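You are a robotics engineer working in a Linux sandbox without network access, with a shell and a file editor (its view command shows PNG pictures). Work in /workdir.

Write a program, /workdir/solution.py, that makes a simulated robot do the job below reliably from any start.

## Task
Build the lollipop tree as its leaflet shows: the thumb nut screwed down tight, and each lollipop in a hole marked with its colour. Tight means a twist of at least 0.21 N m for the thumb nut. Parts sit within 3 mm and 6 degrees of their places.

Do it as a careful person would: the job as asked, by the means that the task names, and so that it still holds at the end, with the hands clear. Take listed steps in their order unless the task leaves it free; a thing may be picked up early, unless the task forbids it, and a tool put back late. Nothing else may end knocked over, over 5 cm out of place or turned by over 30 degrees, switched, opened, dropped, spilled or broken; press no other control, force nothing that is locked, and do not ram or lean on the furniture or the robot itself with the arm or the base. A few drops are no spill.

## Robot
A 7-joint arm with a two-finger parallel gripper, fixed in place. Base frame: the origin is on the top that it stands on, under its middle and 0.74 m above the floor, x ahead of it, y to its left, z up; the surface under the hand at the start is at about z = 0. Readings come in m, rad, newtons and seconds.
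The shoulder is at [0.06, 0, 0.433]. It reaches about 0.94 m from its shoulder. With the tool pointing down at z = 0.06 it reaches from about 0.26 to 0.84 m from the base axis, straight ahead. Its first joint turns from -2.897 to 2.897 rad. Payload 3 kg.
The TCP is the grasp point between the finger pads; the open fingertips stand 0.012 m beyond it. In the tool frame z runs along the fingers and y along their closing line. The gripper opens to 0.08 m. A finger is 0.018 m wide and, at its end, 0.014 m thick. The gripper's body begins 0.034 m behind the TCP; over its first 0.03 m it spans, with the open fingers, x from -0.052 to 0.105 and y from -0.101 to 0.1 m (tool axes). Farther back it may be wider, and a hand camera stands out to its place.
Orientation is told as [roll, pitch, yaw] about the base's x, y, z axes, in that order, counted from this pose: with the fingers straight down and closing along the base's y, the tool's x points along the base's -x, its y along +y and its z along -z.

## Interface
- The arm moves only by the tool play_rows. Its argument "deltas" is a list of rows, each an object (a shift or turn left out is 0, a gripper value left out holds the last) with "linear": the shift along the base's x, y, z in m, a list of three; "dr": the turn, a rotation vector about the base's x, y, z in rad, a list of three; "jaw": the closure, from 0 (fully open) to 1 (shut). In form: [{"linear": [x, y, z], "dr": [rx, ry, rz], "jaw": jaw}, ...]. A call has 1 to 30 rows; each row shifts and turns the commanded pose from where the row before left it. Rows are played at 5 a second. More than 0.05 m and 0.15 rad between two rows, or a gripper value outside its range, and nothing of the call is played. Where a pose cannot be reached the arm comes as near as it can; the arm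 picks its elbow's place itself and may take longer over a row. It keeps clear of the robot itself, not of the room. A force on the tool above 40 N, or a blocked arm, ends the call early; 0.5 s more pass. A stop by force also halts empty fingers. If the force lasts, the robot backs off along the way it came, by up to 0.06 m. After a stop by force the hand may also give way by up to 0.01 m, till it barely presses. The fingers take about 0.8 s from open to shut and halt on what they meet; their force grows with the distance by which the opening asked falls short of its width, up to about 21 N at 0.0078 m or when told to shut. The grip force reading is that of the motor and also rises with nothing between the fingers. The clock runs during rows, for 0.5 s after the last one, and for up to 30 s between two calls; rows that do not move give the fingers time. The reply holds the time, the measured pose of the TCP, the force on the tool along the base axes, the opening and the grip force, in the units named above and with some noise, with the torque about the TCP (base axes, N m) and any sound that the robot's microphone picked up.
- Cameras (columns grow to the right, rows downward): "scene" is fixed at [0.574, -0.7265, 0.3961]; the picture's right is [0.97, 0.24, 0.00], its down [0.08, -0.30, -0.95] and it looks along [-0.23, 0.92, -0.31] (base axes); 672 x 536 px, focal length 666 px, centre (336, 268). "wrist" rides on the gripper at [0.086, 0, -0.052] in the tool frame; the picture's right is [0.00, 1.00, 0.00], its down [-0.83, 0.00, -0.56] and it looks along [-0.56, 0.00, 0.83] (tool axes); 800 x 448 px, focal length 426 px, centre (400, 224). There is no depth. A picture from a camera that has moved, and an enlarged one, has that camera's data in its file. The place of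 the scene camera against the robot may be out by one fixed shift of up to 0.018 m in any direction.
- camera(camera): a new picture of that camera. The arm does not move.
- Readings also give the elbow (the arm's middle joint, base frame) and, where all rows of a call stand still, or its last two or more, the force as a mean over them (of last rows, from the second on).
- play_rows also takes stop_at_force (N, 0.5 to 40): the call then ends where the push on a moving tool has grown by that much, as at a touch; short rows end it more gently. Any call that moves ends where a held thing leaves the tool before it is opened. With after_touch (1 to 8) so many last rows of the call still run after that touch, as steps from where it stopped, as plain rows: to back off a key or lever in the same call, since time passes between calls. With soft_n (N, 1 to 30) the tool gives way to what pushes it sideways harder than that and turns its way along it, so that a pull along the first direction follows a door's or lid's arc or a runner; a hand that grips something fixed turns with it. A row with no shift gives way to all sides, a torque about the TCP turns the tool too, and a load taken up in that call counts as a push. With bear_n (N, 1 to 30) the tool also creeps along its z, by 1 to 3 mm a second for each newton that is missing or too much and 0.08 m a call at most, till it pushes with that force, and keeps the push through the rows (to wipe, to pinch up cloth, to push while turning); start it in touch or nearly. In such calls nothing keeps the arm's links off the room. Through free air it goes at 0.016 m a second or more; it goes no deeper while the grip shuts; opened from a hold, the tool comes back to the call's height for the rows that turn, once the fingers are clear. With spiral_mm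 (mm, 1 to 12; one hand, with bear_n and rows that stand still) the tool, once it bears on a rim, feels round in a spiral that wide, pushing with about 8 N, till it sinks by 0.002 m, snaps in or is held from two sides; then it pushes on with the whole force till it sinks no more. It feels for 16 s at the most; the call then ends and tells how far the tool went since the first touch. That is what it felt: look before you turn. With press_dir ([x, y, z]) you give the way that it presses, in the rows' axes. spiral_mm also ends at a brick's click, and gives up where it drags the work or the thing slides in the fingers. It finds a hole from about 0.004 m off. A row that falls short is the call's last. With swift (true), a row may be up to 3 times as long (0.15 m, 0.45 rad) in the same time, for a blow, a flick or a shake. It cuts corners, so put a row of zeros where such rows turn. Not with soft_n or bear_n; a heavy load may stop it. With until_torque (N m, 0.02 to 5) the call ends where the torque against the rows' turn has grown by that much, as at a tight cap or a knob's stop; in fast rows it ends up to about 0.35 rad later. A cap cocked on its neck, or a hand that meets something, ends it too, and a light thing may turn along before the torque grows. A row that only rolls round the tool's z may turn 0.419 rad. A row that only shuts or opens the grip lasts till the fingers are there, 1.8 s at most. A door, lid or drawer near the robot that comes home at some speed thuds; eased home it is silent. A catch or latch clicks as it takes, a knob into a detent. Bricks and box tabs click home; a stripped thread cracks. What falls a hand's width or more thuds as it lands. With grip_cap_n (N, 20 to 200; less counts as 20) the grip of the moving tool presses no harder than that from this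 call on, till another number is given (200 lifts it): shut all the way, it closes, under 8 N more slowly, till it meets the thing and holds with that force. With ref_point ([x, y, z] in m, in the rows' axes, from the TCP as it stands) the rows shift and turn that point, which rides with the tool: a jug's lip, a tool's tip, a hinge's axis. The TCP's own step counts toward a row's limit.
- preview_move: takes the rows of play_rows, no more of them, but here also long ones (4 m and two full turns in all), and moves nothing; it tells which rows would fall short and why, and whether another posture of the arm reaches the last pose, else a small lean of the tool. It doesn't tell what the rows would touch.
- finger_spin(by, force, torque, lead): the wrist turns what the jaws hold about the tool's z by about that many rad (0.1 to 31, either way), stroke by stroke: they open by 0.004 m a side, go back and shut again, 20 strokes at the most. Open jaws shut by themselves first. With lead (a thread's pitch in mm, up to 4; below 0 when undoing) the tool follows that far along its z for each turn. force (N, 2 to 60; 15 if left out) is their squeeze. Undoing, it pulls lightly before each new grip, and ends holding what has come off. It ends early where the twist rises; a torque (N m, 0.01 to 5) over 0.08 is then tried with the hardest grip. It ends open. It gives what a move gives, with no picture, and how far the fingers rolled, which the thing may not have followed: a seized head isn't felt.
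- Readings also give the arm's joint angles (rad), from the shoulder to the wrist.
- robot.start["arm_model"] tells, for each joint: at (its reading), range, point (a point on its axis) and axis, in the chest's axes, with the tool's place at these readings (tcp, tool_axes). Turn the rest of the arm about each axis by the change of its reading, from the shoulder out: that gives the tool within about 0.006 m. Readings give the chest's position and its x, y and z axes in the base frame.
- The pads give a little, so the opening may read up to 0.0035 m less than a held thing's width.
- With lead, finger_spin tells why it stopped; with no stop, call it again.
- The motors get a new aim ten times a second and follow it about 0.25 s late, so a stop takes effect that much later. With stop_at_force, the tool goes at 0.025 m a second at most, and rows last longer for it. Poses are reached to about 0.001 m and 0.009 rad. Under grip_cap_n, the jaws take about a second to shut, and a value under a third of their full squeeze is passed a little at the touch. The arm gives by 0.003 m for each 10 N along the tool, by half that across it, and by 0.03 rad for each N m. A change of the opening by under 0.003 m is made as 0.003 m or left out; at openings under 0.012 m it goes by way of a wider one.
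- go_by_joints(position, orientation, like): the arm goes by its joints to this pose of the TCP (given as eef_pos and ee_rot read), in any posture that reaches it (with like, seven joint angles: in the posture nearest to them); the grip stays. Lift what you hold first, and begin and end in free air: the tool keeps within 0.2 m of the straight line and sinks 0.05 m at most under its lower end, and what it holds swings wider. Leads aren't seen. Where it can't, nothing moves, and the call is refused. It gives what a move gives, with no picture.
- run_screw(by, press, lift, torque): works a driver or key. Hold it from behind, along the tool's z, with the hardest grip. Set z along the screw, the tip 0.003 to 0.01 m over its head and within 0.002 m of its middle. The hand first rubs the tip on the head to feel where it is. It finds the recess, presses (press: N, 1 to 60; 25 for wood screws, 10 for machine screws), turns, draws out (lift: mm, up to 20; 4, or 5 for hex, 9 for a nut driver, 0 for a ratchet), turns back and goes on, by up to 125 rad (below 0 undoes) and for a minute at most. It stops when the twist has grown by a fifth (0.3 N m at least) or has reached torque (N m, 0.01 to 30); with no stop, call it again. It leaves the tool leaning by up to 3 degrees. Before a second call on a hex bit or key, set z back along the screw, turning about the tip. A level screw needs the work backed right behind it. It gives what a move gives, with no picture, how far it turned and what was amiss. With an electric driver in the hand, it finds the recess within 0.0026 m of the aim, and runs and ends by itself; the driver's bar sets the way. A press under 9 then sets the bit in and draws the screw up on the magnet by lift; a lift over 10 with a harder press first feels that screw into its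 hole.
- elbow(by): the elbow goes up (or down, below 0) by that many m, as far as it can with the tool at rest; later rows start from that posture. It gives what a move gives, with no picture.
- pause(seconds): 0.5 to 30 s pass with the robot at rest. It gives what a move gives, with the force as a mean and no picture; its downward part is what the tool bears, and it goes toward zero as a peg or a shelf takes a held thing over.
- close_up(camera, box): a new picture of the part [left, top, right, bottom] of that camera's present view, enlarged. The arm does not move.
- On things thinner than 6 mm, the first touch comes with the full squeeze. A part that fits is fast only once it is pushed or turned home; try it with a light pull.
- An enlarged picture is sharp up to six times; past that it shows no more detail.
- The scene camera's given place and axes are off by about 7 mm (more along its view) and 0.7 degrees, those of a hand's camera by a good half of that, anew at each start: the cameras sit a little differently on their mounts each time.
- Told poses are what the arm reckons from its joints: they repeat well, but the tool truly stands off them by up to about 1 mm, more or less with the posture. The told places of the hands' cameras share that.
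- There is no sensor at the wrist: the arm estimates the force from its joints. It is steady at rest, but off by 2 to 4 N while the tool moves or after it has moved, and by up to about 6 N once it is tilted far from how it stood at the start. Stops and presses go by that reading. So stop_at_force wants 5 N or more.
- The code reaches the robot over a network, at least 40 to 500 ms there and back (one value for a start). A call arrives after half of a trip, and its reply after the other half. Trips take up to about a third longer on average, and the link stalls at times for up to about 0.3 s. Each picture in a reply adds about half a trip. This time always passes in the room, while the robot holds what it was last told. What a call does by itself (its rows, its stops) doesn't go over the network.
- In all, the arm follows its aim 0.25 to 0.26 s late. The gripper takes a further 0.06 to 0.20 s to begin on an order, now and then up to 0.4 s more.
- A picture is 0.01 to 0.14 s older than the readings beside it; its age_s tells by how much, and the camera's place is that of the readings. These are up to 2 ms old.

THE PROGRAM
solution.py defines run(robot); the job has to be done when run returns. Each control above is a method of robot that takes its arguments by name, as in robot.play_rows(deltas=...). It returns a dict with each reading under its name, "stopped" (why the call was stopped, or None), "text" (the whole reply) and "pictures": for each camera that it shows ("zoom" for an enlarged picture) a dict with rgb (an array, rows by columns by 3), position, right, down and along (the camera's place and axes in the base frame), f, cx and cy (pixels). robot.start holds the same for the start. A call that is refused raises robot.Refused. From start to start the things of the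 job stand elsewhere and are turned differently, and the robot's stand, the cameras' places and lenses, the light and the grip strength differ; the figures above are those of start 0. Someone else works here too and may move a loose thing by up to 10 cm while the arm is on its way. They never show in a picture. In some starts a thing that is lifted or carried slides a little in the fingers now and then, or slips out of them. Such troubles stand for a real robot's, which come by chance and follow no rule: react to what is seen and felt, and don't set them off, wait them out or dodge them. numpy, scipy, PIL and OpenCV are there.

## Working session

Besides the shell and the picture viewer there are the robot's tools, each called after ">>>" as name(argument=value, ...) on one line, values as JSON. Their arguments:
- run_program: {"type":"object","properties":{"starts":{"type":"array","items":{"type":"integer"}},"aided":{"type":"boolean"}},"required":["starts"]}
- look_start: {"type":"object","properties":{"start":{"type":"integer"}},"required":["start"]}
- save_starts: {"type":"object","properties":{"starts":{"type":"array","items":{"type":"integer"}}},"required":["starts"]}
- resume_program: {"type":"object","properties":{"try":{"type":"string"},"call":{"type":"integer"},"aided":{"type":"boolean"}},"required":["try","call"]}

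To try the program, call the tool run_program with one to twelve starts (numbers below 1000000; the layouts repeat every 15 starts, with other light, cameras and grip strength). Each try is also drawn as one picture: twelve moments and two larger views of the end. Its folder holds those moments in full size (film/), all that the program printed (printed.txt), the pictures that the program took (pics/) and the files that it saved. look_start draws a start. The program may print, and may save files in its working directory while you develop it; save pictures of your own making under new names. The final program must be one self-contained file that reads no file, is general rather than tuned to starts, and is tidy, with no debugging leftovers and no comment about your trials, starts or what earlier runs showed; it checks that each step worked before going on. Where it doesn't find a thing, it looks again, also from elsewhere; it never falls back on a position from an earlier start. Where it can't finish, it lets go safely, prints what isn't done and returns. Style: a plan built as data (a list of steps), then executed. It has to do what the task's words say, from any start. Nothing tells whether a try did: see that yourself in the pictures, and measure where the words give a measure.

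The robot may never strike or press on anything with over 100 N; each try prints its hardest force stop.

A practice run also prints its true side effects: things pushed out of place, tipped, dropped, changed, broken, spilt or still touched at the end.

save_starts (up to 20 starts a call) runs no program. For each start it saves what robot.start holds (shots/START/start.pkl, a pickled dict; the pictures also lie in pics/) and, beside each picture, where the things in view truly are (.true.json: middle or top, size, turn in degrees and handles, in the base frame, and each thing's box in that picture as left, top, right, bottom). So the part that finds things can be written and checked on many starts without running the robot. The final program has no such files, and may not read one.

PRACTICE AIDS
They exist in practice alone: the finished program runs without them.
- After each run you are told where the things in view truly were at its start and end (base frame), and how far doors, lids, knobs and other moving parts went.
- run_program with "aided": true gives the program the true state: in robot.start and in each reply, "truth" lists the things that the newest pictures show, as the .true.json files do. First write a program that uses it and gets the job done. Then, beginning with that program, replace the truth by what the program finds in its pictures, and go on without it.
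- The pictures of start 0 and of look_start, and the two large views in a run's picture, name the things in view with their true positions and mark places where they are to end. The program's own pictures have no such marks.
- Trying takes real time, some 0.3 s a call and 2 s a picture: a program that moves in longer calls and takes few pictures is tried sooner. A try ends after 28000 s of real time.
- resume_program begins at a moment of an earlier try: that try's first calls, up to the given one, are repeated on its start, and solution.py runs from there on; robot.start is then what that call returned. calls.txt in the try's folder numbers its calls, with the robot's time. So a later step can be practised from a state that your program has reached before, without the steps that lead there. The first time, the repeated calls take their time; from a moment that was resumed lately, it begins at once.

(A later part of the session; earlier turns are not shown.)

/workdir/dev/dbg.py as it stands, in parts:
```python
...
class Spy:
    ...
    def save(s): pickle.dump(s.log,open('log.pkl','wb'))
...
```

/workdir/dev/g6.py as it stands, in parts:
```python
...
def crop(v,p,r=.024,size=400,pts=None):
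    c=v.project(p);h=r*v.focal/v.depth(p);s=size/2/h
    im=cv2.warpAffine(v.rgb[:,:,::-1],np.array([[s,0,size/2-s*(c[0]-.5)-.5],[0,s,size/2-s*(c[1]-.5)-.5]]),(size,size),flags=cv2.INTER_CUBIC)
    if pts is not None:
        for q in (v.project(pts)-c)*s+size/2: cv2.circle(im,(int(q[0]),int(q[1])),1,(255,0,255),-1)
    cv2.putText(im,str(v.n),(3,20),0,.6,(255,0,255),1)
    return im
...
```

```bash
cd /workdir; python3 -c "
from PIL import Image
ims=[Image.open(f'runs/071_start{s}/film.png').crop((0,600,1280,1000)) for s in (203,204,205,206,208)]
m=Image.new('RGB',(1280,400*len(ims)))
for i,im in enumerate(ims): m.paste(im,(0,400*i))
m.save('dev/ends_071.png')
"
```

```text
(no output)
```

View /workdir/dev/ends_071.png

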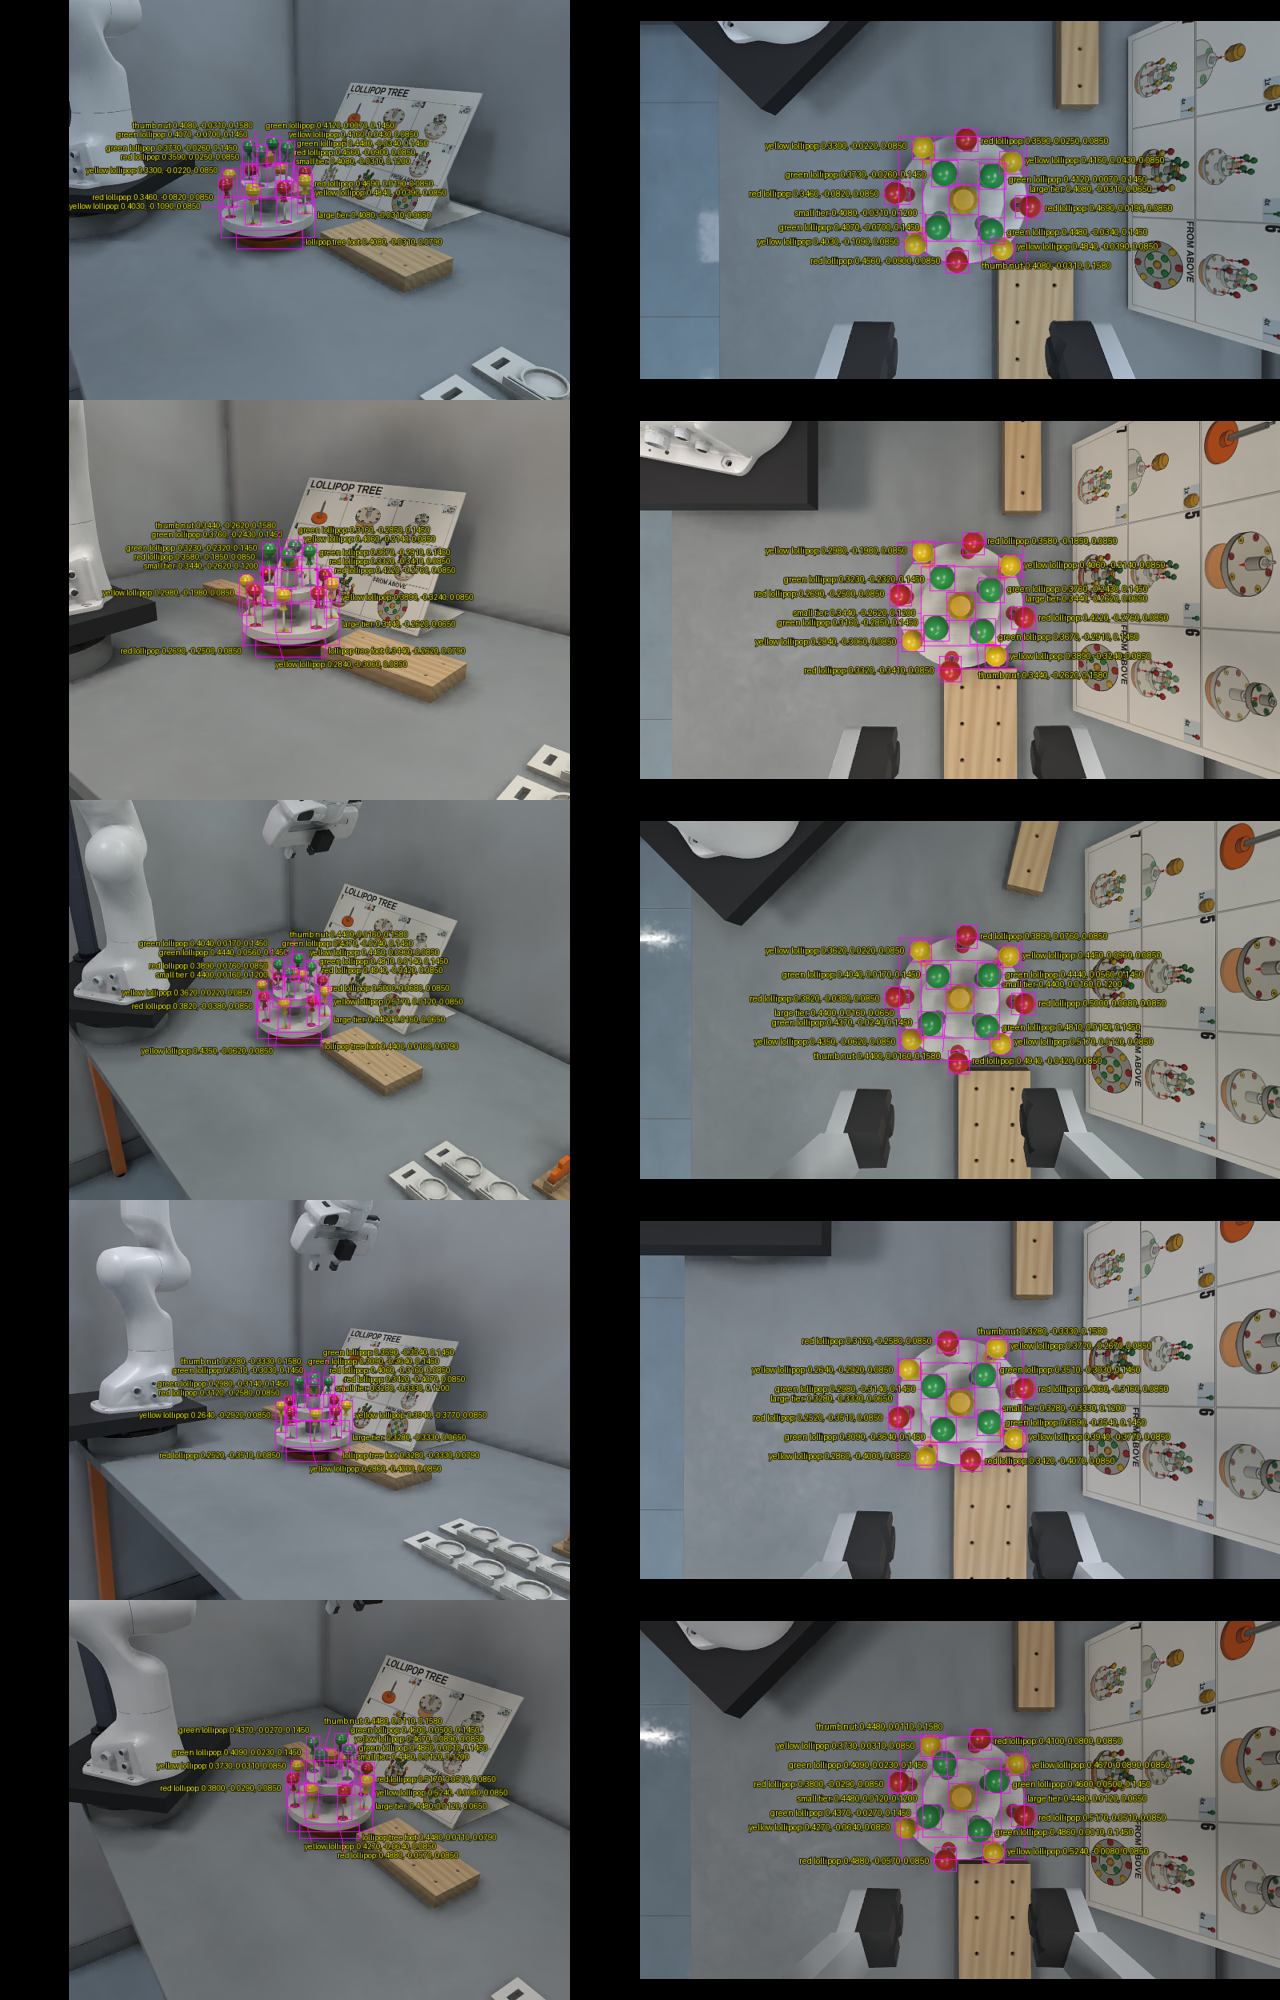

